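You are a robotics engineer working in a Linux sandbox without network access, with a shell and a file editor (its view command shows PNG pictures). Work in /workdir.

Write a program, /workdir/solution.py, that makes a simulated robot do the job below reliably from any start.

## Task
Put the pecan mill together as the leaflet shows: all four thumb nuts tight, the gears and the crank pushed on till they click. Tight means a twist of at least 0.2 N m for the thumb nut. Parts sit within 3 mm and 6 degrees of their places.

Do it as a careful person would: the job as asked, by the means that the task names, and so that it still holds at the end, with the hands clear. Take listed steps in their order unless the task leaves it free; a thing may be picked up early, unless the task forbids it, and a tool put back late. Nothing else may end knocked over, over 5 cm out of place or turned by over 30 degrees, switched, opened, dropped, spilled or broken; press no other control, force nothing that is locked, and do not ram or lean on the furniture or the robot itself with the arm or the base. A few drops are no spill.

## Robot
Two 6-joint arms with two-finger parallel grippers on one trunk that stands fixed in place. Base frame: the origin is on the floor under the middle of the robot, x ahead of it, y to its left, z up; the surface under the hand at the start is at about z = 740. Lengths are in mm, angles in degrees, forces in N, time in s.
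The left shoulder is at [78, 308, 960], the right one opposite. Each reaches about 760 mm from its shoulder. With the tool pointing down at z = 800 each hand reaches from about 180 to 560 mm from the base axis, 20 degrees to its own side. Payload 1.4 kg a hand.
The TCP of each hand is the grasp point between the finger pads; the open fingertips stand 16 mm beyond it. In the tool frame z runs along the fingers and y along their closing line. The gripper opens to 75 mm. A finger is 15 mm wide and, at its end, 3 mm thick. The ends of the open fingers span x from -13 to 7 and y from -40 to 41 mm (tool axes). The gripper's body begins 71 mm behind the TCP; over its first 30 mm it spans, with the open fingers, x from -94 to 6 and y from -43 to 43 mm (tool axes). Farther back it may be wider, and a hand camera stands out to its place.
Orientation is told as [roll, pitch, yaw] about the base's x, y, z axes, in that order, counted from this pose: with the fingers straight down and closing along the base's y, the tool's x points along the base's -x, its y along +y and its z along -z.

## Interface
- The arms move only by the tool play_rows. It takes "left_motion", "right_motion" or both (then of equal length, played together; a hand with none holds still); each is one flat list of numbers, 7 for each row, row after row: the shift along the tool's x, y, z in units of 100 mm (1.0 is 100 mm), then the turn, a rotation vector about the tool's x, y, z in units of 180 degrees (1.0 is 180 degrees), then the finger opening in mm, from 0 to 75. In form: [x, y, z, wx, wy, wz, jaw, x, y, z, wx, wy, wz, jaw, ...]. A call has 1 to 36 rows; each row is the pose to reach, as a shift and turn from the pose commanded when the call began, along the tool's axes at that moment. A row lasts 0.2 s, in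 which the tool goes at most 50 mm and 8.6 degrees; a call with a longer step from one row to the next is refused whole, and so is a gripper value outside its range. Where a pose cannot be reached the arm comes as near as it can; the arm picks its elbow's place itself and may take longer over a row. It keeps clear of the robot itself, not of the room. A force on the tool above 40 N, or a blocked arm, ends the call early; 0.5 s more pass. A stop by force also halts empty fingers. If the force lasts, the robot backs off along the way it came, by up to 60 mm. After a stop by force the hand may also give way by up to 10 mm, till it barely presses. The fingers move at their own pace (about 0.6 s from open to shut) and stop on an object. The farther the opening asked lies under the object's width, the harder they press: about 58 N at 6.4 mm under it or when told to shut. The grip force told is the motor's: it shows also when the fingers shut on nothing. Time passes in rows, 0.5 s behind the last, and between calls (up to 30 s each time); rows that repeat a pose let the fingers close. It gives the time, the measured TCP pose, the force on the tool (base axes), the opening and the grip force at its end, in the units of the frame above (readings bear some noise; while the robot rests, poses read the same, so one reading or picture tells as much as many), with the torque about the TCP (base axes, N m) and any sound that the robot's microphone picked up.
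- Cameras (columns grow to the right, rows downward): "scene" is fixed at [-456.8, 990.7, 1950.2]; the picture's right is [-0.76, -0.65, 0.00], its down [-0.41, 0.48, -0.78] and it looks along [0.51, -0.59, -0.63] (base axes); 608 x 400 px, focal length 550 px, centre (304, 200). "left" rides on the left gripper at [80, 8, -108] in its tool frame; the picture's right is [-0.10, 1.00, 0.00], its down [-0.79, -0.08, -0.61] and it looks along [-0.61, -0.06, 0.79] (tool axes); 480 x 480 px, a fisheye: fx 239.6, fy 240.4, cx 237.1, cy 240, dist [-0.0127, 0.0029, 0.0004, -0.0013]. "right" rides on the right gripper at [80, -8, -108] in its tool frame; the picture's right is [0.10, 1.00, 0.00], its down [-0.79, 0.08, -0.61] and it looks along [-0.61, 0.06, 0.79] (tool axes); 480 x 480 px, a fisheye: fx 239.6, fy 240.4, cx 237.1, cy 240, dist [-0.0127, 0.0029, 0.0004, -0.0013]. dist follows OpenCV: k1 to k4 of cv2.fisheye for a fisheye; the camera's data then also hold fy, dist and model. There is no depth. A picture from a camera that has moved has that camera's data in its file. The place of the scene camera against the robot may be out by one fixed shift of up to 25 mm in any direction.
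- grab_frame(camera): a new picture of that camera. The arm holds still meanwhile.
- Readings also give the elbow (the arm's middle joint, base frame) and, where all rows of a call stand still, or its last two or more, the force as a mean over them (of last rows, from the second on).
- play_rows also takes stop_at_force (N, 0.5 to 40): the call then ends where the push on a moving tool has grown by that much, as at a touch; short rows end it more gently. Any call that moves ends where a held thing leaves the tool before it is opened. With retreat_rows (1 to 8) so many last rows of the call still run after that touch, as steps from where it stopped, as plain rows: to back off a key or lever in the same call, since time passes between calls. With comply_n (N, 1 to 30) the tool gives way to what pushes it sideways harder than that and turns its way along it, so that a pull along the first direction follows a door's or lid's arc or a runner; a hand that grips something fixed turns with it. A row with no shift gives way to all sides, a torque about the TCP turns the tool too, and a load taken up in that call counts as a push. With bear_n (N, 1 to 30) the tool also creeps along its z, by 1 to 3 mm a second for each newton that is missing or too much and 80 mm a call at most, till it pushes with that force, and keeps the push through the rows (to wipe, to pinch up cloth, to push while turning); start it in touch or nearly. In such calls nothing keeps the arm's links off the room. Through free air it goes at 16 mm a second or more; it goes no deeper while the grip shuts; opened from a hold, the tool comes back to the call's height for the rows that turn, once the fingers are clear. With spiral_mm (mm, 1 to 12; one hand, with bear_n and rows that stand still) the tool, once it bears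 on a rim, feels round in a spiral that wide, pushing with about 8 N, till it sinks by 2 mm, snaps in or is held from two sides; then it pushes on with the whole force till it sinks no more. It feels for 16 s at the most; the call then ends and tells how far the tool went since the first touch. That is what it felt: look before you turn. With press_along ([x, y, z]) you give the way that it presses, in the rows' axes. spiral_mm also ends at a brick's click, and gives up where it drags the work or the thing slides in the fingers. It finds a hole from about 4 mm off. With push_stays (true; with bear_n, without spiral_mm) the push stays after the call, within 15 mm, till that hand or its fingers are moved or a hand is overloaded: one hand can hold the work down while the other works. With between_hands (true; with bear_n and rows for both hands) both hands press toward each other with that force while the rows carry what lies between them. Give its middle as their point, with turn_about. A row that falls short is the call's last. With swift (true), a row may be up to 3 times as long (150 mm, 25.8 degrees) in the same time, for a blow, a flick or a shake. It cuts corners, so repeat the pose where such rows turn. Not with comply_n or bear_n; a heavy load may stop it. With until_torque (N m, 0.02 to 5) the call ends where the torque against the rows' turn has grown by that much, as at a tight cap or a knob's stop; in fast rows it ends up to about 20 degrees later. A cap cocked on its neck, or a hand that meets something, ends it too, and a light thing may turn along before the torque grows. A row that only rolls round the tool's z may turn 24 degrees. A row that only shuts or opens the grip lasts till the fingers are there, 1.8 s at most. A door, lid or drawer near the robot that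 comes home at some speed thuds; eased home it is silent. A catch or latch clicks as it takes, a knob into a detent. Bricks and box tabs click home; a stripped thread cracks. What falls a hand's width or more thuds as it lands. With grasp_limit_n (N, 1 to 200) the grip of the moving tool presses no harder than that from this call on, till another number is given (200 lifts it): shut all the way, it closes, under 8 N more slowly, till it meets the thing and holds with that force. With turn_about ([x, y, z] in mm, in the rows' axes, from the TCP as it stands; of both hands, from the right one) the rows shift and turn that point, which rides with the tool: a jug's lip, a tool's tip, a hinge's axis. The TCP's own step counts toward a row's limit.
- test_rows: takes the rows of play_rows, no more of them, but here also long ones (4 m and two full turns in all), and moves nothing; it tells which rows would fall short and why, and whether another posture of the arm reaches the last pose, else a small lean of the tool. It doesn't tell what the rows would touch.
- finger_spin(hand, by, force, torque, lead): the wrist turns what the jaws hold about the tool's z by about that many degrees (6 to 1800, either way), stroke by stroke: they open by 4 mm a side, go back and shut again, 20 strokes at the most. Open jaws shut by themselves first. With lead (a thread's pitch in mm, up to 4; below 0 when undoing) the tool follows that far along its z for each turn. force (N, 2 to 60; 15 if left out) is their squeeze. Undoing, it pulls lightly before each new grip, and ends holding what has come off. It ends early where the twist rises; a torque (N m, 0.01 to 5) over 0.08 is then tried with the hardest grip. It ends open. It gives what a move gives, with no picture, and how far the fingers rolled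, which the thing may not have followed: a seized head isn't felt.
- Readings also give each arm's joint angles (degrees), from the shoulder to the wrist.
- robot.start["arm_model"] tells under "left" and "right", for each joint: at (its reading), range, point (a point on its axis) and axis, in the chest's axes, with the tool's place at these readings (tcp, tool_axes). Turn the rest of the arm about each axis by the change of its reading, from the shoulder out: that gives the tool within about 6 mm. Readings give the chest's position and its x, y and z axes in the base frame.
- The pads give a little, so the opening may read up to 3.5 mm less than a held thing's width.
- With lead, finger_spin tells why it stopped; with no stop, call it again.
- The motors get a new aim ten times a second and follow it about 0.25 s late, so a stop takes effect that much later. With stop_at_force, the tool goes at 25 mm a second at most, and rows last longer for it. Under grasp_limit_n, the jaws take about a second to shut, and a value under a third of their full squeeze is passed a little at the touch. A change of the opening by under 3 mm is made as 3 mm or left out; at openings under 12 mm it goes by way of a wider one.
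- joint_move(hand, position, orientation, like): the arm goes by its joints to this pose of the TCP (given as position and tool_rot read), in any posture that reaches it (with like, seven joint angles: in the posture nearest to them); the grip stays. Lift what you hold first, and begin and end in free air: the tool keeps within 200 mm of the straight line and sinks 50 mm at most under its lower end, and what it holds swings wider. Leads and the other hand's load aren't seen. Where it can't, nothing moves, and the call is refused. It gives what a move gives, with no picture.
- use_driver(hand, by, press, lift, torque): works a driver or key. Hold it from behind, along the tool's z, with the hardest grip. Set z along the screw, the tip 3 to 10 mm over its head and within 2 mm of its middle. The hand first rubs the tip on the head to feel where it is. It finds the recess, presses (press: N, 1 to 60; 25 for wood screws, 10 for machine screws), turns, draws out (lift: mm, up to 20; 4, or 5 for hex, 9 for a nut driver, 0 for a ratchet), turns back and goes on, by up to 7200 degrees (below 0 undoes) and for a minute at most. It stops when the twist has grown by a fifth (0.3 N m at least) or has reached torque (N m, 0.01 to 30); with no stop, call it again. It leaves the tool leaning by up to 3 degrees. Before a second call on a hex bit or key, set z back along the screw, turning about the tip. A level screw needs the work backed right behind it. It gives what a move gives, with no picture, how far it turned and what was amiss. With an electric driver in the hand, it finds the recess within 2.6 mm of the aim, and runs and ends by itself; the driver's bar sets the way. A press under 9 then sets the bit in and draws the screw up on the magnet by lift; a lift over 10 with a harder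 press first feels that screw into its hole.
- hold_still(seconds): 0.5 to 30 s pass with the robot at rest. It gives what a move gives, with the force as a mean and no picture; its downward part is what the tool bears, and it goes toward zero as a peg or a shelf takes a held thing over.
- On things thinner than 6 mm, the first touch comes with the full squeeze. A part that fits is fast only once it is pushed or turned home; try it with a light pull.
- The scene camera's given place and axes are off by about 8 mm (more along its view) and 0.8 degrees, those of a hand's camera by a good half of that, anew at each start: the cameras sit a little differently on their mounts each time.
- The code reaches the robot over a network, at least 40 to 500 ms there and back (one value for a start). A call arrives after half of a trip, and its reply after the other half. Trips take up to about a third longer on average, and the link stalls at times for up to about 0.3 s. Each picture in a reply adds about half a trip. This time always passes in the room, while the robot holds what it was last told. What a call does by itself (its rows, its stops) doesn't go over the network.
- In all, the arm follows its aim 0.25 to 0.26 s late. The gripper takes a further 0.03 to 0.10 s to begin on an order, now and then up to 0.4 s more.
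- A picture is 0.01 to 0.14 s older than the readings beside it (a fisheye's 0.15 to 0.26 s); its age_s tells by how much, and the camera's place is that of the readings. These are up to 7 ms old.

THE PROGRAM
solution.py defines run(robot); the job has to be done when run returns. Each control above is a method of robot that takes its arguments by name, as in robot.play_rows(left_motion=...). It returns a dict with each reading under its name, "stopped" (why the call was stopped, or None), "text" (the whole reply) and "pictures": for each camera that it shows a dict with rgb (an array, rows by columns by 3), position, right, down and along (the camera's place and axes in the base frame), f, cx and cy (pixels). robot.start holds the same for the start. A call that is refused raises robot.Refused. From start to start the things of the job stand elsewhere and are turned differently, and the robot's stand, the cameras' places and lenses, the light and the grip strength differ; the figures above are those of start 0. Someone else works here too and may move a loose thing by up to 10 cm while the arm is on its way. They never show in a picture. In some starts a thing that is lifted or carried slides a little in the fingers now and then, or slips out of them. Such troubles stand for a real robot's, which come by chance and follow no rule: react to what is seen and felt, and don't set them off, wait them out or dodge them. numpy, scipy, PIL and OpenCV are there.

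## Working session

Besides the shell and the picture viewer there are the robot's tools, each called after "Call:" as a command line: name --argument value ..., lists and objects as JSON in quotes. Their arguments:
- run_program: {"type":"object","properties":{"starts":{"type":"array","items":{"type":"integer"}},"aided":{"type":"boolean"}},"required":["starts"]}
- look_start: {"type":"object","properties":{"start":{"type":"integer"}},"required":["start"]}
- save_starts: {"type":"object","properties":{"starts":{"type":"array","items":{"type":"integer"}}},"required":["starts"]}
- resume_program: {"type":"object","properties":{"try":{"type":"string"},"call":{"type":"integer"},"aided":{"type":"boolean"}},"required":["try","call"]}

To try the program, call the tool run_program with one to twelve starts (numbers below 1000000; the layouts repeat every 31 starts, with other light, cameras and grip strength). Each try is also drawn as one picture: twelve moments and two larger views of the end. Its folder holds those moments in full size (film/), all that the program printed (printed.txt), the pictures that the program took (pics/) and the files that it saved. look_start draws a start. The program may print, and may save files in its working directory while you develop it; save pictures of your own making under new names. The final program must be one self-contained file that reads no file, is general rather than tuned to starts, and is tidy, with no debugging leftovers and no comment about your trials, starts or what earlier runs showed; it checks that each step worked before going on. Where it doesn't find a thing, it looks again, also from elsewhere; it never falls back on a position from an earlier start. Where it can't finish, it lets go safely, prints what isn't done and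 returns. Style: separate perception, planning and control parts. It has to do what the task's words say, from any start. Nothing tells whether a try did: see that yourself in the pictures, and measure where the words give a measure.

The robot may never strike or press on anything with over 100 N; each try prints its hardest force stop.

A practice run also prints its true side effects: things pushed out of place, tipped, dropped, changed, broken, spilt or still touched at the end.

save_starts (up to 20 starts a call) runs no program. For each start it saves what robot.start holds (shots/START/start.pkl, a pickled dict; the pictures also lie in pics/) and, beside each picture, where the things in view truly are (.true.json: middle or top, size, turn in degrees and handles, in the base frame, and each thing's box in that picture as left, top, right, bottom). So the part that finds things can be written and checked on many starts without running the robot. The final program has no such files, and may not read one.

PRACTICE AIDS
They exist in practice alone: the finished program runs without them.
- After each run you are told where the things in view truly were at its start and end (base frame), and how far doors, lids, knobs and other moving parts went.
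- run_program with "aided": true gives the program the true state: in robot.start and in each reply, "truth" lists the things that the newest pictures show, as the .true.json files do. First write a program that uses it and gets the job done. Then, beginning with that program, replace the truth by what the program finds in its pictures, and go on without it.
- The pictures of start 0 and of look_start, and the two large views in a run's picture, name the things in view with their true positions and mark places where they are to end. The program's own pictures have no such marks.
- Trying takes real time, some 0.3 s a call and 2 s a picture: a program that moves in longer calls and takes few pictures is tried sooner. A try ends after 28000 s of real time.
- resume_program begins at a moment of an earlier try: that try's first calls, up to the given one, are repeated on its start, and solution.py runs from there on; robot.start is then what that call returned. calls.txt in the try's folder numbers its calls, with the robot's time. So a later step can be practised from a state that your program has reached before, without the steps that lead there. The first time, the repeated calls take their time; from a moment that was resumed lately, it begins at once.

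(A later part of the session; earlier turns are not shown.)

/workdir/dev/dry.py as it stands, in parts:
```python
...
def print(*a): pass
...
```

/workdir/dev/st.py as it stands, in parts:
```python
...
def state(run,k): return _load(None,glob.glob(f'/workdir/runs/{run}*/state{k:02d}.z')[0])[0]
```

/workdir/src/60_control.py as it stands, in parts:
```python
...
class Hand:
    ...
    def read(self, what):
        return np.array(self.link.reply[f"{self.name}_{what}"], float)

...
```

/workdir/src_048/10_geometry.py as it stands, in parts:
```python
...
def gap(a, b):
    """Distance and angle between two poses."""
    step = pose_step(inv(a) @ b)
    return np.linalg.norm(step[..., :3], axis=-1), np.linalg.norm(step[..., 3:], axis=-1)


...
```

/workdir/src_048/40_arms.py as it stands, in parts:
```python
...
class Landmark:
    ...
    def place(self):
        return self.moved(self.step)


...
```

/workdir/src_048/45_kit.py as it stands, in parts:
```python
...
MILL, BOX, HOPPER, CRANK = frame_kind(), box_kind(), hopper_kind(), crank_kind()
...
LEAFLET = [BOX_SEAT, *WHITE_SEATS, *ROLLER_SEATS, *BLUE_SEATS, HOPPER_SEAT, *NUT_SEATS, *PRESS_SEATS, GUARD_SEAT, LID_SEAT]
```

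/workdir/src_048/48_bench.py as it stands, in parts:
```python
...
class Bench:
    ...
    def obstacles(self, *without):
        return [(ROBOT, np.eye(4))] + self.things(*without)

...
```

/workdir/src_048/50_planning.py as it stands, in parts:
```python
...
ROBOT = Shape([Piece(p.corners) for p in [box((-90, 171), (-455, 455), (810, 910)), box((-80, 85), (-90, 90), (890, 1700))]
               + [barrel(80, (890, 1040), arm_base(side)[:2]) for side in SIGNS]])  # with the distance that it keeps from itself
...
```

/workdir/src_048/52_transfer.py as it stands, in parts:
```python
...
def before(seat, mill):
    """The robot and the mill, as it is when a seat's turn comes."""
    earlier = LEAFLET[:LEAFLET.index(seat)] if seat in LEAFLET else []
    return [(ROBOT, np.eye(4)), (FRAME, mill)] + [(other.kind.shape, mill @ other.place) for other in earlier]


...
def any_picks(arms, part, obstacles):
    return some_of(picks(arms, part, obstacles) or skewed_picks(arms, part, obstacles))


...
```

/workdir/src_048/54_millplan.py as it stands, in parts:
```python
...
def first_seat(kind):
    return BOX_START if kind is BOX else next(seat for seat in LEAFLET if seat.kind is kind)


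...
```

View /workdir/v/last.jpg

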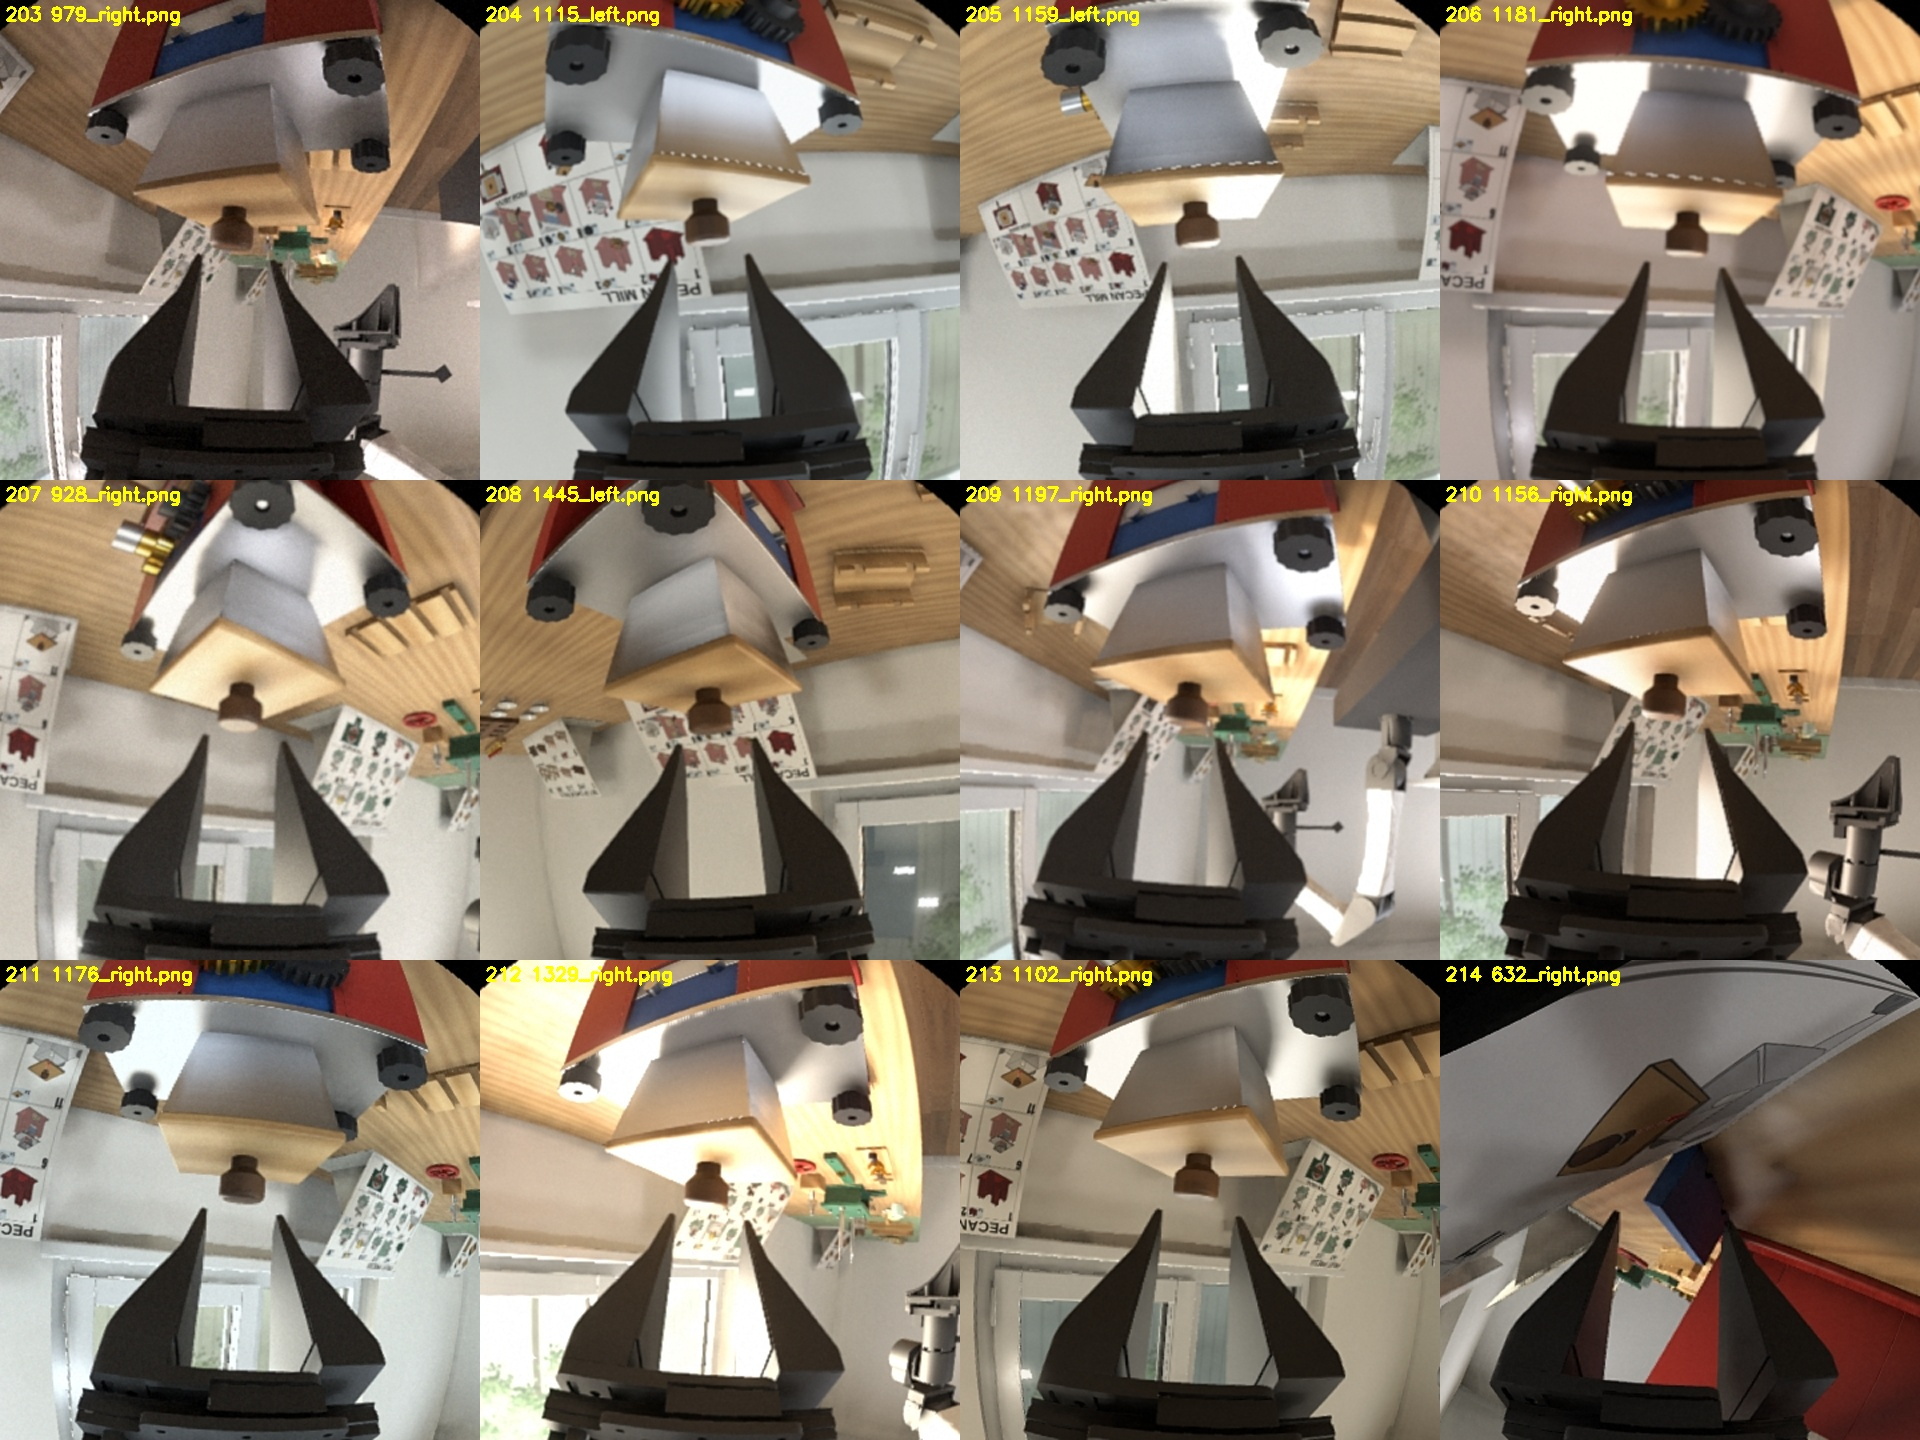

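```bash
cd /workdir; cat > dev/endcheck.py <<'EOF'
import sys,numpy as np,collections
# lines: start | name x y z yaw ; ...
NOM=dict(box=[(0,-18,770)],w=[(0,-38.5,842),(0,50.5,842)],b=[(0,-38.5,872),(0,50.5,872)],br=[(-20,-2,854)],sr=[(20,-11,854)],hop=[(0,6,920)],g=[(0,6,917)],lid=[(0,6,961)],bg=[(-20,-59.5,854)],sg=[(20,-59.5,854)],cr=[(20,-93.5,826)],n=[(sx*74,6+sy*44,903) for sx in(1,-1) for sy in(1,-1)])
for l in open(sys.argv[1]):
    s,rest=l.split('|'); it=[x.split() for x in rest.split(';')]
    f=np.array(it[0][1:],float); a=np.radians(f[3]); R=np.array([[np.cos(a),-np.sin(a)],[np.sin(a),np.cos(a)]]); out=[]; worst=(0,''); wa=(0,'')
    for t in it[1:]:
        p=np.array(t[1:],float); q=np.r_[R.T@(p[:2]-f[:2]),p[2]]
        d=min((q-np.array(n) for n in NOM[t[0]]),key=np.linalg.norm); worst=max(worst,(round(np.linalg.norm(d),1),t[0]+str(d.round(1))))
        if t[0]!='n': wa=max(wa,(abs((p[3]-f[3]+45)%90-45),t[0]))
    print(s,len(it)-1,'parts in view; worst mm',worst,'worst deg',wa)
EOF
cat > /tmp/end048.txt <<'EOF'
203|f 404 142 824 -168;box 402 160 770 -168;w 416 93 842 12;w 396 180 842 -167;b 396 180 872 13;br 424 148 854 -167;sr 383 148 854 -167;hop 405 136 920 12;g 406 135 917 -77;lid 406 136 961 12;bg 411 204 854 13;sg 372 196 854 -168;cr 365 229 826 -167;n 487 109 903 94;n 468 195 903 -125;n 324 164 903 -13
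204|f 473 187 824 -123;box 457 196 770 -123;b 515 160 872 -123;w 515 160 842 57;b 439 208 872 57;hop 475 184 920 -123;lid 477 184 961 57;bg 433 236 854 -122;sg 411 202 854 58;cr 383 220 826 -122;n 400 146 903 0;n 480 270 903 0;n 474 98 903 0;n 554 222 903 0
205|f 429 221 824 -10;box 427 203 770 -10;b 423 183 872 -10;hop 428 226 920 -10;lid 429 227 961 -100;bg 400 166 854 170;sg 439 159 854 -10;cr 435 125 826 -10;n 349 195 903 0;n 364 282 903 0;n 495 170 903 0;n 510 257 903 0
206|f 435 18 824 -59;box 420 8 770 -59;hop 440 21 920 -59;g 441 21 917 -60;bg 374 5 854 -59;sg 394 -30 854 -56;cr 365 -47 826 -59;n 439 106 903 0;n 439 -66 903 0;n 364 61 903 0
207|f 350 125 824 0;b 351 86 872 0;w 350 175 842 0;b 350 175 872 0;br 331 123 854 1;sr 371 114 854 -179;hop 350 131 920 0;g 349 132 917 1;lid 350 132 961 -180;bg 332 66 854 1;sg 372 66 854 -179;cr 373 32 826 1;n 276 174 903 0;n 424 175 903 0;n 276 86 903 0;n 424 87 903 0
208|f 464 236 824 -3;box 462 218 770 -3;b 462 197 872 -3;w 467 286 842 177;b 467 286 872 177;br 444 234 854 -3;sr 484 224 854 176;hop 465 241 920 -4;lid 466 241 961 -94;bg 440 177 854 177;sg 481 175 854 177;cr 479 141 826 -3;n 388 201 903 0;n 535 193 903 0;n 392 289 903 0;n 540 281 903 0
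209|f 356 -102 824 -166;box 352 -84 770 -166;b 345 -63 872 14;w 368 -150 842 -166;b 368 -150 872 14;br 374 -94 854 15;sr 333 -96 854 -165;hop 356 -106 920 -166;g 355 -106 917 105;bg 359 -39 854 15;sg 320 -49 854 -165;cr 310 -17 826 -165;n 418 -45 903 0;n 296 -167 903 0;n 274 -82 903 0;n 439 -131 903 0
210|f 432 139 824 1;box 432 121 770 1;b 432 100 872 -179;hop 432 143 920 1;g 433 143 917 -89;lid 432 144 961 -90;bg 412 78 854 -180;sg 453 80 854 2;cr 454 46 826 1;n 505 189 903 0;n 358 99 903 0;n 357 187 903 0;n 506 101 903 0
211|f 460 34 824 -58;box 445 24 770 -58;b 426 14 872 -58;hop 464 36 920 122;g 464 37 917 -58;lid 464 37 961 123;bg 399 20 854 -59;sg 419 -13 854 -59;cr 389 -30 826 -59;n 463 122 903 0;n 388 76 903 0;n 541 -4 903 0;n 466 -50 903 0
212|f 419 122 824 171;w 411 73 842 171;b 411 73 872 171;hop 420 116 920 -9;g 420 116 917 -9;lid 420 116 961 -100;bg 449 177 854 170;sg 409 184 854 171;cr 413 217 826 171;n 339 85 903 0;n 352 172 903 0;n 485 62 903 0;n 498 149 903 0
213|f 401 109 824 -26;box 392 93 770 -26;b 423 153 872 -26;w 423 153 842 154;b 384 73 872 154;br 382 115 854 -26;sr 414 90 854 -27;hop 402 114 920 -25;g 401 113 917 155;lid 402 114 961 -27;bg 357 64 854 154;sg 392 46 854 -27;cr 375 17 826 -27;n 489 120 903 0;n 356 185 903 0;n 317 106 903 0
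EOF
python3 dev/endcheck.py /tmp/end048.txt
```

```text
203 15 parts in view; worst mm (np.float64(1.8), 'box[-1.8 -0.   0. ]') worst deg (np.float64(1.0), 'w')
204 13 parts in view; worst mm (np.float64(3.0), 'hop[ 1.4 -2.7  0. ]') worst deg (np.float64(1.0), 'sg')
205 11 parts in view; worst mm (np.float64(2.6), 'cr[2.6 0.  0. ]') worst deg (np.float64(0.0), 'sg')
206 9 parts in view; worst mm (np.float64(1.8), 'n[ 0.1 -1.8  0. ]') worst deg (np.float64(3.0), 'sg')
207 15 parts in view; worst mm (np.float64(3.0), 'cr[3.  0.5 0. ]') worst deg (np.float64(1.0), 'sr')
208 15 parts in view; worst mm (np.float64(2.0), 'lid[ 1.7 -0.9  0. ]') worst deg (np.float64(1.0), 'sr')
209 15 parts in view; worst mm (np.float64(4.1), 'cr[ 4.1 -0.1  0. ]') worst deg (np.float64(1.0), 'sr')
210 12 parts in view; worst mm (np.float64(2.3), 'g[ 1.1 -2.   0. ]') worst deg (np.float64(1.0), 'sg')
211 12 parts in view; worst mm (np.float64(3.4), 'cr[-3.3 -0.6  0. ]') worst deg (np.float64(1.0), 'sg')
212 12 parts in view; worst mm (np.float64(1.9), 'lid[-1.9 -0.2  0. ]') worst deg (np.float64(1.0), 'lid')
213 15 parts in view; worst mm (np.float64(3.1), 'cr[-3.  -0.6  0. ]') worst deg (np.float64(1.0), 'sr')
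```

View /workdir/runs/048_start214/film.png

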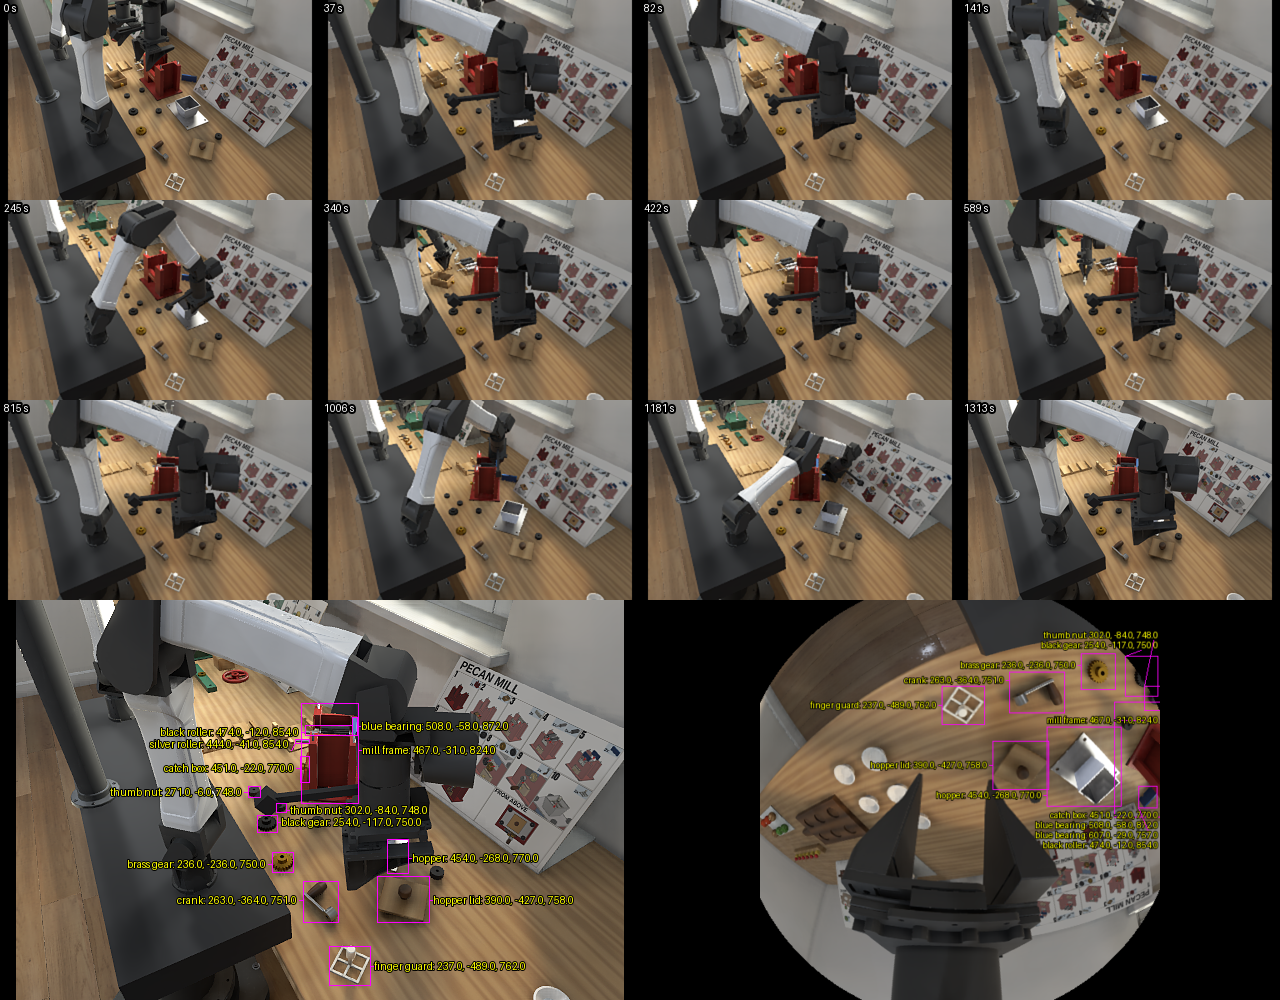

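```bash
cd /workdir; sed -n 1,311p src/52_transfer.py
```

```text
# ---------------------------------------------------------------- planning: taking parts to their seats

Pick = namedtuple("Pick", "cost arm grip part place jaw")  # place: the part's, turned as the grip wants it
Put = namedtuple("Put", "cost hold place taker")  # taker: the other hand's pick, or None if the part is laid down
NO_PUT = Put(np.inf, None, None, None)
PICK_SLACK, SEAT_SLACK = 14, 5  # by how much the fingers open beyond a part's width
BRACE_JAW = 18
USUAL_PUSH = 22.0  # N, to click a gear on


def before(seat, mill):
    """The robot and the mill, as it is when a seat's turn comes."""
    earlier = LEAFLET[:LEAFLET.index(seat)] if seat in LEAFLET else []
    return [(ROBOT, np.eye(4)), (FRAME, mill)] + [(other.kind.shape, mill @ other.place) for other in earlier]


def grip_strains(arm, grips, places, ways, slack, obstacles, wanted=True, least=1.0):
    """For each grip on a part and each place of the part, the strain of the way that goes with them."""
    strains = np.full((len(grips), len(places)), np.inf)
    tools, widths, _ = map(np.array, zip(*grips))
    for width in set(widths):
        some = np.flatnonzero((widths == width) & wanted)
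        poses = (places @ tools[some, None]).reshape(-1, 4, 4)
        found = np.full(len(poses), np.inf)
        reached = np.flatnonzero(leeway(arm.joints(poses)) > 0) if len(some) else []
        if len(reached):
            found[reached] = strain(arm, ways(poses[reached]), min(OPEN, width + slack), obstacles, least)
        strains[some] = found.reshape(len(some), len(places))
    return strains


def bench_strains(arm, grips, places, obstacles, wanted=True, least=1.0, slack=PICK_SLACK):
    def ways(tools):
        return np.concatenate([backed(tools, (0, 15, 35, 55)), shifted(tools, [40 * Z])], axis=1)

    return grip_strains(arm, grips, places, ways, slack, obstacles, wanted, least)


def bracing(push):
    """The force with which a hand holds the mill against a push."""
    return -push * np.clip(0.8 - 11.2 / np.linalg.norm(push), 0, 0.4) - 14 * Z


def braces(arm, mill, other, poses):
    """The poses at which a hand can hold the seated hopper, their strains, and their room from the other arm as it pushes at some poses.

    The robot keeps the arms' aims apart, which lie far beyond the hands then.
    """
    def bulk(one, joints):
        return np.concatenate([carried(one.tool(joints), hand_balls(BRACE_JAW)[-26::2]), arm_balls(one.side, joints)], axis=1)

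    def room(a, b):
        gaps = cdist(a.reshape(-1, 4)[:, :3], b.reshape(-1, 4)[:, :3]) - a.reshape(-1, 4)[:, 3:] - b.reshape(-1, 4)[:, 3]
        return gaps.reshape(a.shape[:2] + b.shape[:2]).min(axis=(1, 3))

    places, push = mill @ HOPPER_SEAT.place @ HOPPER.turns, USUAL_PUSH * mill[:3, 1]
    strains = bench_strains(arm, HOPPER.grips, places, before(HOPPER_SEAT, mill))
    tools = (places @ np.array([grip.tool for grip in HOPPER.grips])[:, None])[np.isfinite(strains)]
    holding, pushing = arm.joints(tools), other.joints(poses)
    aims = strained(arm.side, holding, bracing(push)), strained(other.side, pushing, push)
    rooms = np.minimum(room(bulk(arm, holding), bulk(other, pushing)) - 10, room(bulk(arm, aims[0]), bulk(other, aims[1])))
    return tools, strains[np.isfinite(strains)] + np.maximum(10 - leeway(aims[0]), 0) / 5, rooms


def plan_braces(arm, mill, other, tool):
    """Poses, in the mill's axes, at which a hand can steady the mill; first those far from the other arm."""
    tools, strains, rooms = braces(arm, mill, other, tool[None])
    return [inv(mill) @ tools[k] for k in np.argsort(strains - np.minimum(rooms[:, 0], 90) / 12) if rooms[k, 0] > -15]


def seat_strains(arm, grips, seat, mill, obstacles, wanted=True, least=1.0):
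    steps = np.vstack([np.outer((0, 0.15, 0.3, 0.65), seat.lead * seat.out), seat.hover]) @ mill[:3, :3].T

    def ways(tools):
        return np.concatenate([shifted(tools, steps), backed(tools, (20, 50))], axis=1)

    strains = grip_strains(arm, grips, mill @ seat.stops, ways, SEAT_SLACK, obstacles, wanted, least)
    if seat in PRESS_SEATS:
        tools = (mill @ seat.stops @ np.array([grip.tool for grip in grips])[:, None])[np.isfinite(strains)]
        room = braces(Arm(-arm.side, arm.mount), mill, arm, tools)[2].max(axis=0, initial=-30)
        strains[np.isfinite(strains)] += np.maximum(55 - room, 0) / 12
    return strains


def grip_costs(kind):
    return np.array([grip.cost for grip in kind.grips])


def seat_costs(arms, seat, mill, obstacles):
    """For each arm and each grip, what it takes to bring a part into its seat."""
    return np.array([seat_strains(arm, seat.kind.grips, seat, mill, obstacles, seat.serving).min(axis=1)
                     for arm in arms]) + grip_costs(seat.kind)


def onward_costs(arms, seat, bench, *without):
    """The costs of seating a part as the bench is now, but for some loose parts."""
    costs = seat_costs(arms, seat, bench.mill, bench.obstacles(*without))
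    for arm, spurned in bench.spurned:
        costs[arms.index(arm), [grip is spurned for grip in seat.kind.grips]] += 5
    return costs


def picks(arms, part, obstacles, onward=None):
    """The ways to pick a part up, the best first, given what each arm's grips cost from there on."""
    kind, found = part.kind, []
    places = part.place @ kind.turns
    shunned = repeat_costs(part.tried, places @ np.array([grip.tool for grip in kind.grips])[:, None])
    for arm, costs in zip(arms, [grip_costs(kind)] * len(arms) if onward is None else onward):
        strains = bench_strains(arm, kind.grips, places, obstacles, np.isfinite(costs)) + costs[:, None] + shunned
        found += [Pick(row.min(), arm, grip, part, places[row.argmin()], min(OPEN, grip.width + PICK_SLACK))
                  for grip, row in zip(kind.grips, strains) if row.min() < np.inf]
    return sorted(found, key=lambda pick: pick.cost)


def headroom(kind, place, tool, jaw):
    """How far open fingers can sink from a pose before they touch a lying part or the bench; None if that is far."""
    drops = np.arange(-3, 12.5, 0.5)
    floor = apply(place, kind.shape.corners)[:, 2].min()
    free = clearance(carried(shifted(tool[None], np.outer(drops, -Z))[0], hand_balls(jaw)), [(kind.shape, place)], floor=floor)
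    return drops[np.argmax(free < 0.2)] if free[0] > 0.2 > free.min() else None


def skewed_picks(arms, part, obstacles):
    """Picks for a part that no hand can meet squarely: the fingers come askew and turn it as they shut."""
    kind, found = part.kind, []
    around = obstacles + [(kind.shape, part.place)]
    for angle in range(12, kind.skew_limit + 1, 12):
        skews = np.array([shift(z=8) @ spin(axis, angle) @ shift(z=-8) for axis in circle(1, 0, 12)[:-1, [0, 2, 1]]])
        for grip in kind.grips:
            places = (part.place @ kind.turns[:, None] @ grip.tool @ skews @ inv(grip.tool)).reshape(-1, 4, 4)
            for arm in arms:
                row = bench_strains(arm, [grip], places, around, slack=PICK_SLACK + 0.6 * angle)[0] + grip.cost + angle / 8
                if row.min() < np.inf:
                    found.append(Pick(row.min(), arm, grip, part, places[row.argmin()], min(OPEN, grip.width + PICK_SLACK + 0.6 * angle)))
        if len(found) > 3:
            break
    return sorted(found, key=lambda pick: pick.cost)


def any_picks(arms, part, obstacles):
    return some_of(picks(arms, part, obstacles) or skewed_picks(arms, part, obstacles))


def some_of(holds, count=24):
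    """The best holds and an even choice of the others."""
    return holds[:count // 3] + holds[count // 3::len(holds) // (count - count // 3) + 1]


def resting_places(part, room, near):
    """Free places for a part to lie in, spot by spot, from a point outward. One that has tumbled may lie as it did."""
    kind = part.kind
    rests = [rest for rest in kind.rests if apply(rest.place, kind.shape.corners)[:, 2].min() < 10]
    rests += [rest for rest in kind.tumbles if rest.place[2, :3] @ part.place[2, :3] > 0.95]
    turned = np.array([spin(Z, yaw) @ rest.place for rest in rests for yaw in np.arange(0, max(rest.period, 1), 20)])
    outlines = carried(turned, kind.balls[::3])[..., :2]
    spots, rooms = CELLS[::3, ::3].reshape(-1, 2), room[::3, ::3].ravel()
    order = np.argsort(np.linalg.norm(spots - near, axis=1) - 2 * np.minimum(rooms, kind.shape.radius + 35))
    spots = spots[order[rooms[order] > 20]]
    while len(spots):
        spot, free = spots[0], room[cell_of(outlines + spots[0])].min(axis=1) > 16
        spots = spots[np.linalg.norm(spots - spot, axis=1) > 45 * free.any()]
        if free.any():
            yield shift(*spot, TABLE) @ turned[free]


def plan_rest(arms, holds, onward, room, near, obstacles, least=1.0):
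    """The best of some holds and a place to lay the part down in, from where there are many ways to take it on."""
    best, kind = NO_PUT, holds[0].part.kind
    for count, places in enumerate(resting_places(holds[0].part, room, near)):
        alike = (places[:, None] @ kind.turns).reshape(-1, 4, 4)
        there = np.full((len(holds), len(alike)), np.inf)
        for arm in arms:
            own = [k for k, hold in enumerate(holds) if hold.arm is arm]
            if own:
                there[own] = bench_strains(arm, [holds[k].grip for k in own], alike, obstacles, least=least)
        there += np.array([hold.cost for hold in holds])[:, None]
        reached = np.isfinite(there).any(axis=0).reshape(len(places), -1).any(axis=1).repeat(len(kind.turns))
        if reached.any():
            on = np.vstack([bench_strains(arm, kind.grips, alike[reached], obstacles, np.isfinite(costs)) + costs[:, None]
                            for arm, costs in zip(arms, onward)]).reshape(len(arms) * len(kind.grips), -1, len(kind.turns))
            costs = there[:, reached] - 0.5 * np.logaddexp.reduce(-2 * on, axis=(0, 2)).repeat(len(kind.turns))
            k, place = np.unravel_index(costs.argmin(), costs.shape)
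            if costs[k, place] < best.cost:
                best = Put(costs[k, place], holds[k], alike[reached][place], None)
        if best.cost < 3 + count or count > (24 if best.hold else 70):
            break
    return best


def plan_drop(hold, bench):
    """A place at which a held part just meets the bench, for want of one in which it can lie; or None."""
    shape, room = hold.kind.shape, bench.room()[::8, ::8]
    leans = SPINS[::3] @ spin(Y, 160) @ inv(hold.grip.tool)
    height = TABLE - min(apply(leans[0], shape.corners)[:, 2].min(), -18)
    spots = CELLS[::8, ::8][room >= min(shape.radius + 25, 0.8 * room.max())]
    places = np.concatenate([shift(*spot, height) @ leans for spot in spots])
    strains = bench_strains(hold.arm, [hold.grip], places, bench.obstacles(), least=-1.0)[0]
    return places[strains.argmin()] if strains.min() < np.inf else None


def offering_poses(arm):
    """Poses of a hand that holds a part out to the other one, above the mill."""
    tools = np.array([pose((x, y * arm.side, 1070), turn(Z, -yaw * arm.side) @ turn(Y, pitch) @ turn(Z, roll))
                      for x in (360, 440) for y in (-40, 40) for yaw in (0, 30, 60, 90)
                      for pitch in (70, 95, 120, 145) for roll in range(0, 360, 20)])
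    return tools[leeway(arm.joints(tools)) > 8]


def finger_sweep(tool, width, jaw):
    """A hand's balls as it holds a part at a pose, and as it comes or goes with its fingers open."""
    return np.array([carried(tool, hand_balls(width)), *carried(backed(tool[None], (0, 25, 55))[0], hand_balls(jaw))])


def plan_meeting(arms, kind, hold, onward, obstacles):
    """A place in the air where the other hand can take a held part with a grip that takes it on."""
    giver, taker = arms if hold.arm is arms[0] else arms[::-1]
    costs = onward[arms.index(taker)]
    ways = [(costs[k], kind.grips[k], turn_) for k in some_of([k for k in np.argsort(costs) if costs[k] < np.inf])
            for turn_ in kind.turns[::len(kind.turns) // 12 or 1]]
    giving = np.vstack(finger_sweep(hold.grip.tool, hold.grip.width, min(OPEN, hold.grip.width + 8)))
    offers, options = offering_poses(giver), []
    for cost, grip, turn_ in ways:
        jaw = min(OPEN, grip.width + PICK_SLACK)
        room = clearance(finger_sweep(turn_ @ grip.tool, grip.width, jaw), [(Balls(giving), np.eye(4))], floor=-np.inf).min()
        if room > 5:
            places = offers @ inv(hold.grip.tool) @ turn_
            free = leeway(taker.joints(backed(places @ grip.tool, (0, 55)))).min(axis=1)
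            options += [(cost + 12 / room + 20 / free[k], offers[k], grip, places[k], jaw) for k in np.argsort(-free)[:4] if free[k] > 6]
    for cost, offer, grip, place, jaw in sorted(options, key=lambda option: option[0])[:40]:
        body = arm_body(giver.side, giver.joints(offer), offer, hand_balls(OPEN)[-26:], 10)
        strains = (strain(giver, backed(offer[None], (0, 50)), OPEN, obstacles, 10)
                   + strain(taker, backed((place @ grip.tool)[None], (0, 25, 55)), jaw, obstacles + [body], 10))
        if strains[0] < np.inf:
            place_ = offer @ inv(hold.grip.tool)
            return Put(hold.cost + cost + strains[0], hold, place_, Pick(cost, taker, grip, Part(kind, place_), place, jaw))
    return NO_PUT


def relay_costs(arms, part, onward, obstacles):
    """For each arm and some of a part's grips, what it takes to hand the part over to a grip that takes it on."""
    kind, costs = part.kind, np.full(np.shape(onward), np.inf)
    for side, arm in enumerate(arms):
        for k in some_of(list(np.argsort(grip_costs(kind))), 15):
            costs[side, k] = plan_meeting(arms, kind, Pick(0, arm, kind.grips[k], part, None, 0), onward, obstacles).cost
    return costs


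def plan_regrasp(arms, bench, holds, onward, obstacles, least=1.0):
    """How to come from one of some holds to a grip that takes a part on: by way of the bench, or from hand to hand."""
    part = holds[0].part
    kind, near = part.kind, (part.place[:2, 3] + (380, 0)) / 2
    kept_free = footprint((LANE, bench.mill)) & (kind is not BOX and BOX_SEAT not in bench.seated)
    room = bench.room([part], np.any([kept_free] + [np.linalg.norm(CELLS - tool[:2, 3], axis=-1) < 25 for tool in part.tried], axis=0))
    for relayed in (False, True):
        costs = relay_costs(arms, part, onward, obstacles) if relayed else onward
        best = NO_PUT if kind in ROLLERS else plan_rest(arms, holds, costs, room, near, obstacles, least)
        for hold in some_of(holds, 9):
            if best.cost > 9 + 9 * relayed:
                best = min(best, plan_meeting(arms, kind, hold, costs, obstacles), key=lambda put: put.cost)
        if best.hold:
            return best
    later = np.where(np.isfinite(onward).any(axis=1, keepdims=True), 16, 26) + grip_costs(kind)
    if all((kind.rests[0].place @ hold.grip.tool)[2, 2] > 0.3 for hold in holds):  # from below: the other hand has to set it upright
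        for hold in some_of(holds, 9):
            if (put := plan_meeting(arms, kind, hold, np.where(kind.handy, later, np.inf), obstacles)).hold:
                return put
    return plan_rest(arms, holds, np.minimum(onward, later), room, near, obstacles, least)


def plan_fetch(arms, bench, seat):
    """The pick that starts a part on its way to a seat, straight if that can be and has not failed; None if there is none."""
    parts = [part for part in bench.loose if part.kind is seat.kind]
    onward = onward_costs(arms, seat, bench, *parts)
    for clutter in (bench.clutter, []) if onward.min() < np.inf else ():
        straight = min((pick for part in parts for pick in picks(arms, part, bench.obstacles(part) + clutter, onward)[:1]),
                       key=lambda pick: pick.cost, default=None)
        if straight and (straight.part.strikes < 2 or straight.cost < 6):
            return straight
        for part in parts:
            holds = any_picks(arms, part, bench.obstacles(part) + clutter)
            put = plan_regrasp(arms, bench, holds, onward, bench.obstacles(part) + clutter) if holds else NO_PUT
            if put.hold and (put.taker or sum(gap(put.place, put.hold.place)) > 30):
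                return put.hold
        if straight:
            return straight
    return None


def find_blocker(arms, bench, seat):
    """A loose part without which the next one could be picked up and seated."""
    parts = [part for part in bench.loose if part.kind is seat.kind]
    spots = [part.place for part in parts] + [bench.mill @ shift(*seat.out * seat.lead) @ seat.place]
    for other in sorted(bench.loose, key=lambda other: min(gap(other.place, spot)[0] for spot in spots))[:len(parts) + 5]:
        if (seat_costs(arms, seat, bench.mill, bench.obstacles(other, *parts)).min() < np.inf
                and any(any_picks(arms, part, bench.obstacles(other, part)) for part in parts if part is not other)):
            return other
    return None


Rake = namedtuple("Rake", "cost arm tool step")
RAKE_HOVER = 10


def summit(shape, place):
    """A spot on the top of a lying thing: near its middle, and rather toward the middle of the bench."""
    offsets = np.mgrid[-60:61:2, -60:61:2, 0:1].reshape(3, -1).T
    spots = np.r_[apply(place, shape.centre)[:2], apply(place, shape.corners)[:, 2].max()] + offsets
    ratings = np.linalg.norm(offsets, axis=1) + 0.8 * np.linalg.norm(spots[:, :2] - (420, 0), axis=1)
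    return spots[np.argmin(ratings + 99 * (shape.depth(apply(inv(place), spots - 4 * Z)) > 0))]
```

```bash
cd /workdir; cat dev/dry.py; cat dev/st.py; for s in 090 121 152 183; do for r in runs/*start$((10#$s)); do echo $r; grep -h "shove\|FAILED\|TROUBLE" $r/log.txt | head -12 | cut -c1-160; done; done
```

```text
# kinematic dry run of the real control flow with perfect perception:  dry.py [n...]
exec(open('/workdir/dev/st.py').read())
import pickle
K={k.name:k for k in KIT}; OUT=[]; RNG=np.random.default_rng(int(os.environ.get('SEED',0)))
def log(*a,trace=False):
    if a[0] in('take','lay','hand over','rake','shove','drag','put back','TROUBLE','insert','FAILED'): OUT.append(' '.join(_f(x) for x in a[:5 if a[0] in('shove','take') else 3 if a[0] in ('lay','rake') else 2]).replace('.0',''))
    if a[0]=='  braces' and a[1]==0: OUT.append('NOBRACE')
def print(*a): pass
class L:
    heard=''; clicked=False
class FH(Hand):
    def __init__(s,name,arm): s.name,s.side,s.jaw,s.hold,s.arm=name,SIDES[name],OPEN,None,arm; s.aim=s.goal=s.j=PARK.copy(); s.trim=np.zeros(6); s.bumps=[]; s.lookouts=[]; s.adrift=False; s.w=OPEN; s.stop=6
    joints=property(lambda s:s.j); width=property(lambda s:s.w)
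    def read(s,w): return np.zeros(3)
    def play(s,aims,jaw=None):
        s.j=s.aim=np.clip(s.goal,LIMITS[:,0],LIMITS[:,1])
        if jaw is not None: s.jaw=float(np.ravel(jaw)[-1]); s.w=s.jaw or s.stop
    def look(s): return types.SimpleNamespace(arm=s.arm)
def sight_part(view,kind,place,things,doubt): return place,1.3
_seize=seize
def seize(hand,pick,tool): hand.stop=pick.grip.width; m=_seize(hand,pick,tool); return m+np.r_[RNG.normal(0,1.2,3),0,RNG.normal(0,1),0]
def feel_down(shop,pick,tool,rel): return tool
def check_hold(hand,view): return False
def look_from_aside(*a): pass
def confirm(*a): pass
def look_at_seat(shop,view,seat,wanted): return shop.bench.mill,pose_step(inv(wanted)@shop.bench.seated[seat])
Shop.look_at_mill=lambda s,h,v,a=3,b=1: s.bench.mill@(flat_pose(*RNG.normal(0,2.5,2),RNG.normal(0,1.5)) if a==8 else shift(*RNG.normal(0,1.5,3)))
Insertion.feel_in=lambda s:(s.move_to(0),True)[1]; Insertion.is_captive=lambda s:True
def press_against(shop,ins,brace):
    h=shop.other(ins.hand)
    if brace is not None: grasp_mill(shop,h,brace,BRACE_JAW,50); h.release(BRACE_JAW)
    shop.link.clicked=True
_put=put_in
def put_in(shop,seat): shop.link.clicked=False; _put(shop,seat)
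Strokes.run_down=lambda s:setattr(s,'turned',6.5); Strokes.tighten=lambda s,n:True
_rake=plan_rake; PEND=[]
def plan_rake(arms,b,part):
    r=_rake(arms,b,part)
    if r: PEND.append((part.kind,shift(*.8*r.step)@part.place))
    return r
_pb=put_back
def put_back(shop,hand): PEND.append((hand.hold.kind,hand.hold.part.place)); _pb(shop,hand)
_rec=recover
def recover(shop,c):
    t=c[-1]
    if isinstance(t,PartAstray): PEND.append((t.part.kind,t.part.place))
    _rec(shop,c)
def _search(s,spots,views=None):
    while PEND:
        k,p=PEND.pop()
        if k in s.lacking(): s.bench.add(k,p)
Shop.search=_search
def true_seat(*a): return ""
def dev_askew(*a): pass
def one(n):
    A,M,P,B=pickle.load(open(f'/workdir/data/full{n}.pkl','rb')); arms=[Arm(s,a[0]) for s,a in zip((1,-1),A)]
    for a,(mo,e) in zip(arms,A): a.errors=e
    b=Bench(M)
    for k,pl in P: b.add(K[k],pl)
    b.chart(B>.5); OUT.clear(); PEND.clear()
    for k,c in b.lacking().items():
        OUT.append(f'LACK {k.name}')
    s=object.__new__(Shop); s.link=L(); s.hands=[FH(nm,a) for nm,a in zip(SIDES,arms)]; s.arms=arms; s.bench=b; s.chance=np.random.default_rng(0)
    s.calibration=types.SimpleNamespace(doubt=lambda v,p:0); t=time.process_time(); fails=0
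    for name,step,*args in list(steps())[1:]:
        if step in(put_in,screw_down) and args[0] not in b.seated and args[0].kind in s.lacking() and not any(p.kind is args[0].kind for p in b.loose): b.seated[args[0]]=args[0].place; continue
        try: attempt(s,step,*args)
        except Trouble as e:
            log('FAILED',name); fails+=1; break
        except Exception: OUT.append('CRASH '+traceback.format_exc()[-400:]); fails+=1; break
    open(f'/workdir/data/dry{n}.txt','w').write('\n'.join(OUT)); c=lambda w:sum(o.startswith(w) for o in OUT)
    _print(n,'FAIL'*fails,f"take {c('take')} meet {c('hand over')} drag {c('drag')} rake {c('rake')} t{time.process_time()-t:.0f}",[o[8:60] if o[0]=='T' else o for o in OUT if o.startswith(('TROUBLE','FAILED','CRASH','NOBRACE','LACK'))][:6],flush=True)
if __name__=='__main__':
    import multiprocessing as mp
    with mp.Pool(int(os.environ.get('J',2))) as p: p.map(one,[int(a) for a in sys.argv[1:]] or range(62,93),1)
# load a dev state offline:  shop=state('033_start96',2)
import sys,glob,types,os
os.chdir('/workdir')
M=types.ModuleType('solution'); sys.modules['solution']=M
src='\n'.join(open(f).read() for f in sorted(glob.glob('/workdir/src/*.py')))+open('/workdir/dev/w.py').read()
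exec(compile(src,'sol','exec'),globals())
def log(*a,**k): print(*[_f(x) for x in a])
def note(*a): pass
print=_print
def state(run,k): return _load(None,glob.glob(f'/workdir/runs/{run}*/state{k:02d}.z')[0])[0]
runs/029_start90
runs/040_start121
  142 shove [480.0 -75.0] -90 6 [hopper]
  244 shove [480.0 -75.0] -90 2 []
  277 shove [480.0 -75.0] -90 2 []
  298 shove [483.0 -72.0] -90 2 []
  685 TROUBLE the fingers have missed the black roller @put_in>fetch>regrasp>hand_over>seize
  700 TROUBLE the fingers have missed the black roller @put_in>fetch>regrasp>hand_over>seize
 1660 TROUBLE the thumb nut is not where it was @put_in>fetch>take>close_in
 2496 TROUBLE the crank lies a little elsewhere @put_in>fetch>take>close_in
 2652 TROUBLE the crank is not where it was @put_in>confirm
 3177 TROUBLE the crank is not to be found @put_in>fetch
 3468 TROUBLE the crank is not to be found @put_in>fetch
 3866 TROUBLE the crank is not to be found @put_in>fetch
runs/043_start152
  149 shove [465.0 -175.0] -60 14 [hopper thumb nut]
  361 shove [468.0 -173.0] -58 2 []
  784 TROUBLE the fingers have missed the silver roller @put_in>fetch>take>seize
 2756 TROUBLE the crank lies a little elsewhere @put_in>fetch>take>close_in
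runs/046_start183
  148 shove [465.0 -25.0] -120 6 [thumb nut hopper]
  316 shove [473.0 -28.0] -121 2 []
 1061 TROUBLE the fingers have missed the blue bearing @put_in>fetch>take>seize
 1354 TROUBLE the blue bearing does not go in @put_in>insert
 3299 TROUBLE the hopper lid is not where it was @put_in>fetch>take>venture>close_ingrep: runs/029_start90/log.txt: No such file or directory
```

```bash
cd /workdir; cat > /tmp/t1.py <<'EOF'
exec(open('/workdir/dev/st.py').read())
import pickle, multiprocessing as mp
def grade(arms,part,obs,clutter): return 2 if any_picks(arms,part,obs+clutter) else 1 if any_picks(arms,part,obs) else 0
def one(run):
    try: s1=state(run,1); s2=state(run,2)
    except Exception as e: return
    out=[]
    for nm,s in (('after',s2),):
        b=s.bench
        for part in b.loose:
            if gap(part.place,b.mill)[0]>300: continue
            last=[first_seat(part.kind), *[seat for seat in LEAFLET if seat.kind is part.kind is not BOX]][-1]
            g=grade(s.arms,part,before(last,b.mill)+b.cradles,b.clutter)
            if g<2:
                f=grade(s.arms,part,[(ROBOT,np.eye(4))]+b.cradles,b.clutter)
                old=min((p for p in s1.bench.loose if p.kind is part.kind),key=lambda p:gap(p.place,part.place)[0])
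                n=grade(s.arms,old,s1.bench.obstacles(old),b.clutter)
                out.append(f'{part.kind.name} {part.place[:2,3].round()} with mill {g} without {f} at start {n}')
    print(run,s2.bench.mill[:2,3].round(),out,flush=True)
runs=[r.split('/')[-1] for r in sorted(glob.glob('/workdir/runs/04[567]*'))]
with mp.Pool(2) as p: p.map(one,runs,1)
EOF
time OMP_NUM_THREADS=1 python3 /tmp/t1.py; grep -n "Strike\|missed\|STOP" runs/046_start183/log.txt | head
```

```text
045_start167 [419. 121.] []
045_start168 [490.  78.] ['thumb nut [611.  36.] with mill 0 without 2 at start 0']
045_start169 [408. -90.] []
045_start170 [422. 127.] []
045_start172 [403. 145.] []
045_start171 [425. 101.] []
045_start174 [432. 206.] []
045_start175 [424.  21.] []
045_start173 [465. 198.] []
045_start176 [360. 130.] []
045_start177 [450. 247.] []
046_start179 [420. 174.] []
045_start178 [419.  51.] []
046_start180 [465.  21.] []
046_start181 [424. 129.] []
046_start182 [404. 103.] []
046_start184 [464. 174.] []
046_start185 [401. 149.] []
046_start186 [509.  -3.] ['thumb nut [659.  19.] with mill 0 without 2 at start 0']
046_start183 [473. -28.] ['blue bearing [606. -21.] with mill 1 without 2 at start 1']
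046_start189 [437.  74.] []
046_start190 [375.   1.] []
047_start191 [389. 151.] []
047_start192 [500. -75.] []
047_start193 [434. 171.] []
047_start194 [467. 247.] ['silver roller [707. 297.] with mill 0 without 2 at start 2']
047_start195 [432. 147.] []
047_start196 [425. 197.] []
047_start197 [464.  25.] []
047_start198 [424. 146.] []
047_start199 [495.  78.] ['thumb nut [611.  36.] with mill 0 without 2 at start 0']
047_start200 [363.  -2.] []
047_start201 [406. 173.] []
047_start202 [392.  50.] []
046_start188 [364.  99.] ['crank [151.  92.] with mill 0 without 0 at start 0', 'white bearing [166. 321.] with mill 0 without 0 at start 0']
238: 1057   missed [0.7 -14.1 -17.7 1.0 4.3 -1.0]
239: 1061 TROUBLE the fingers have missed the blue bearing @put_in>fetch>take>seize
real	0m24.900s
user	0m46.859s
sys	0m0.195s
```

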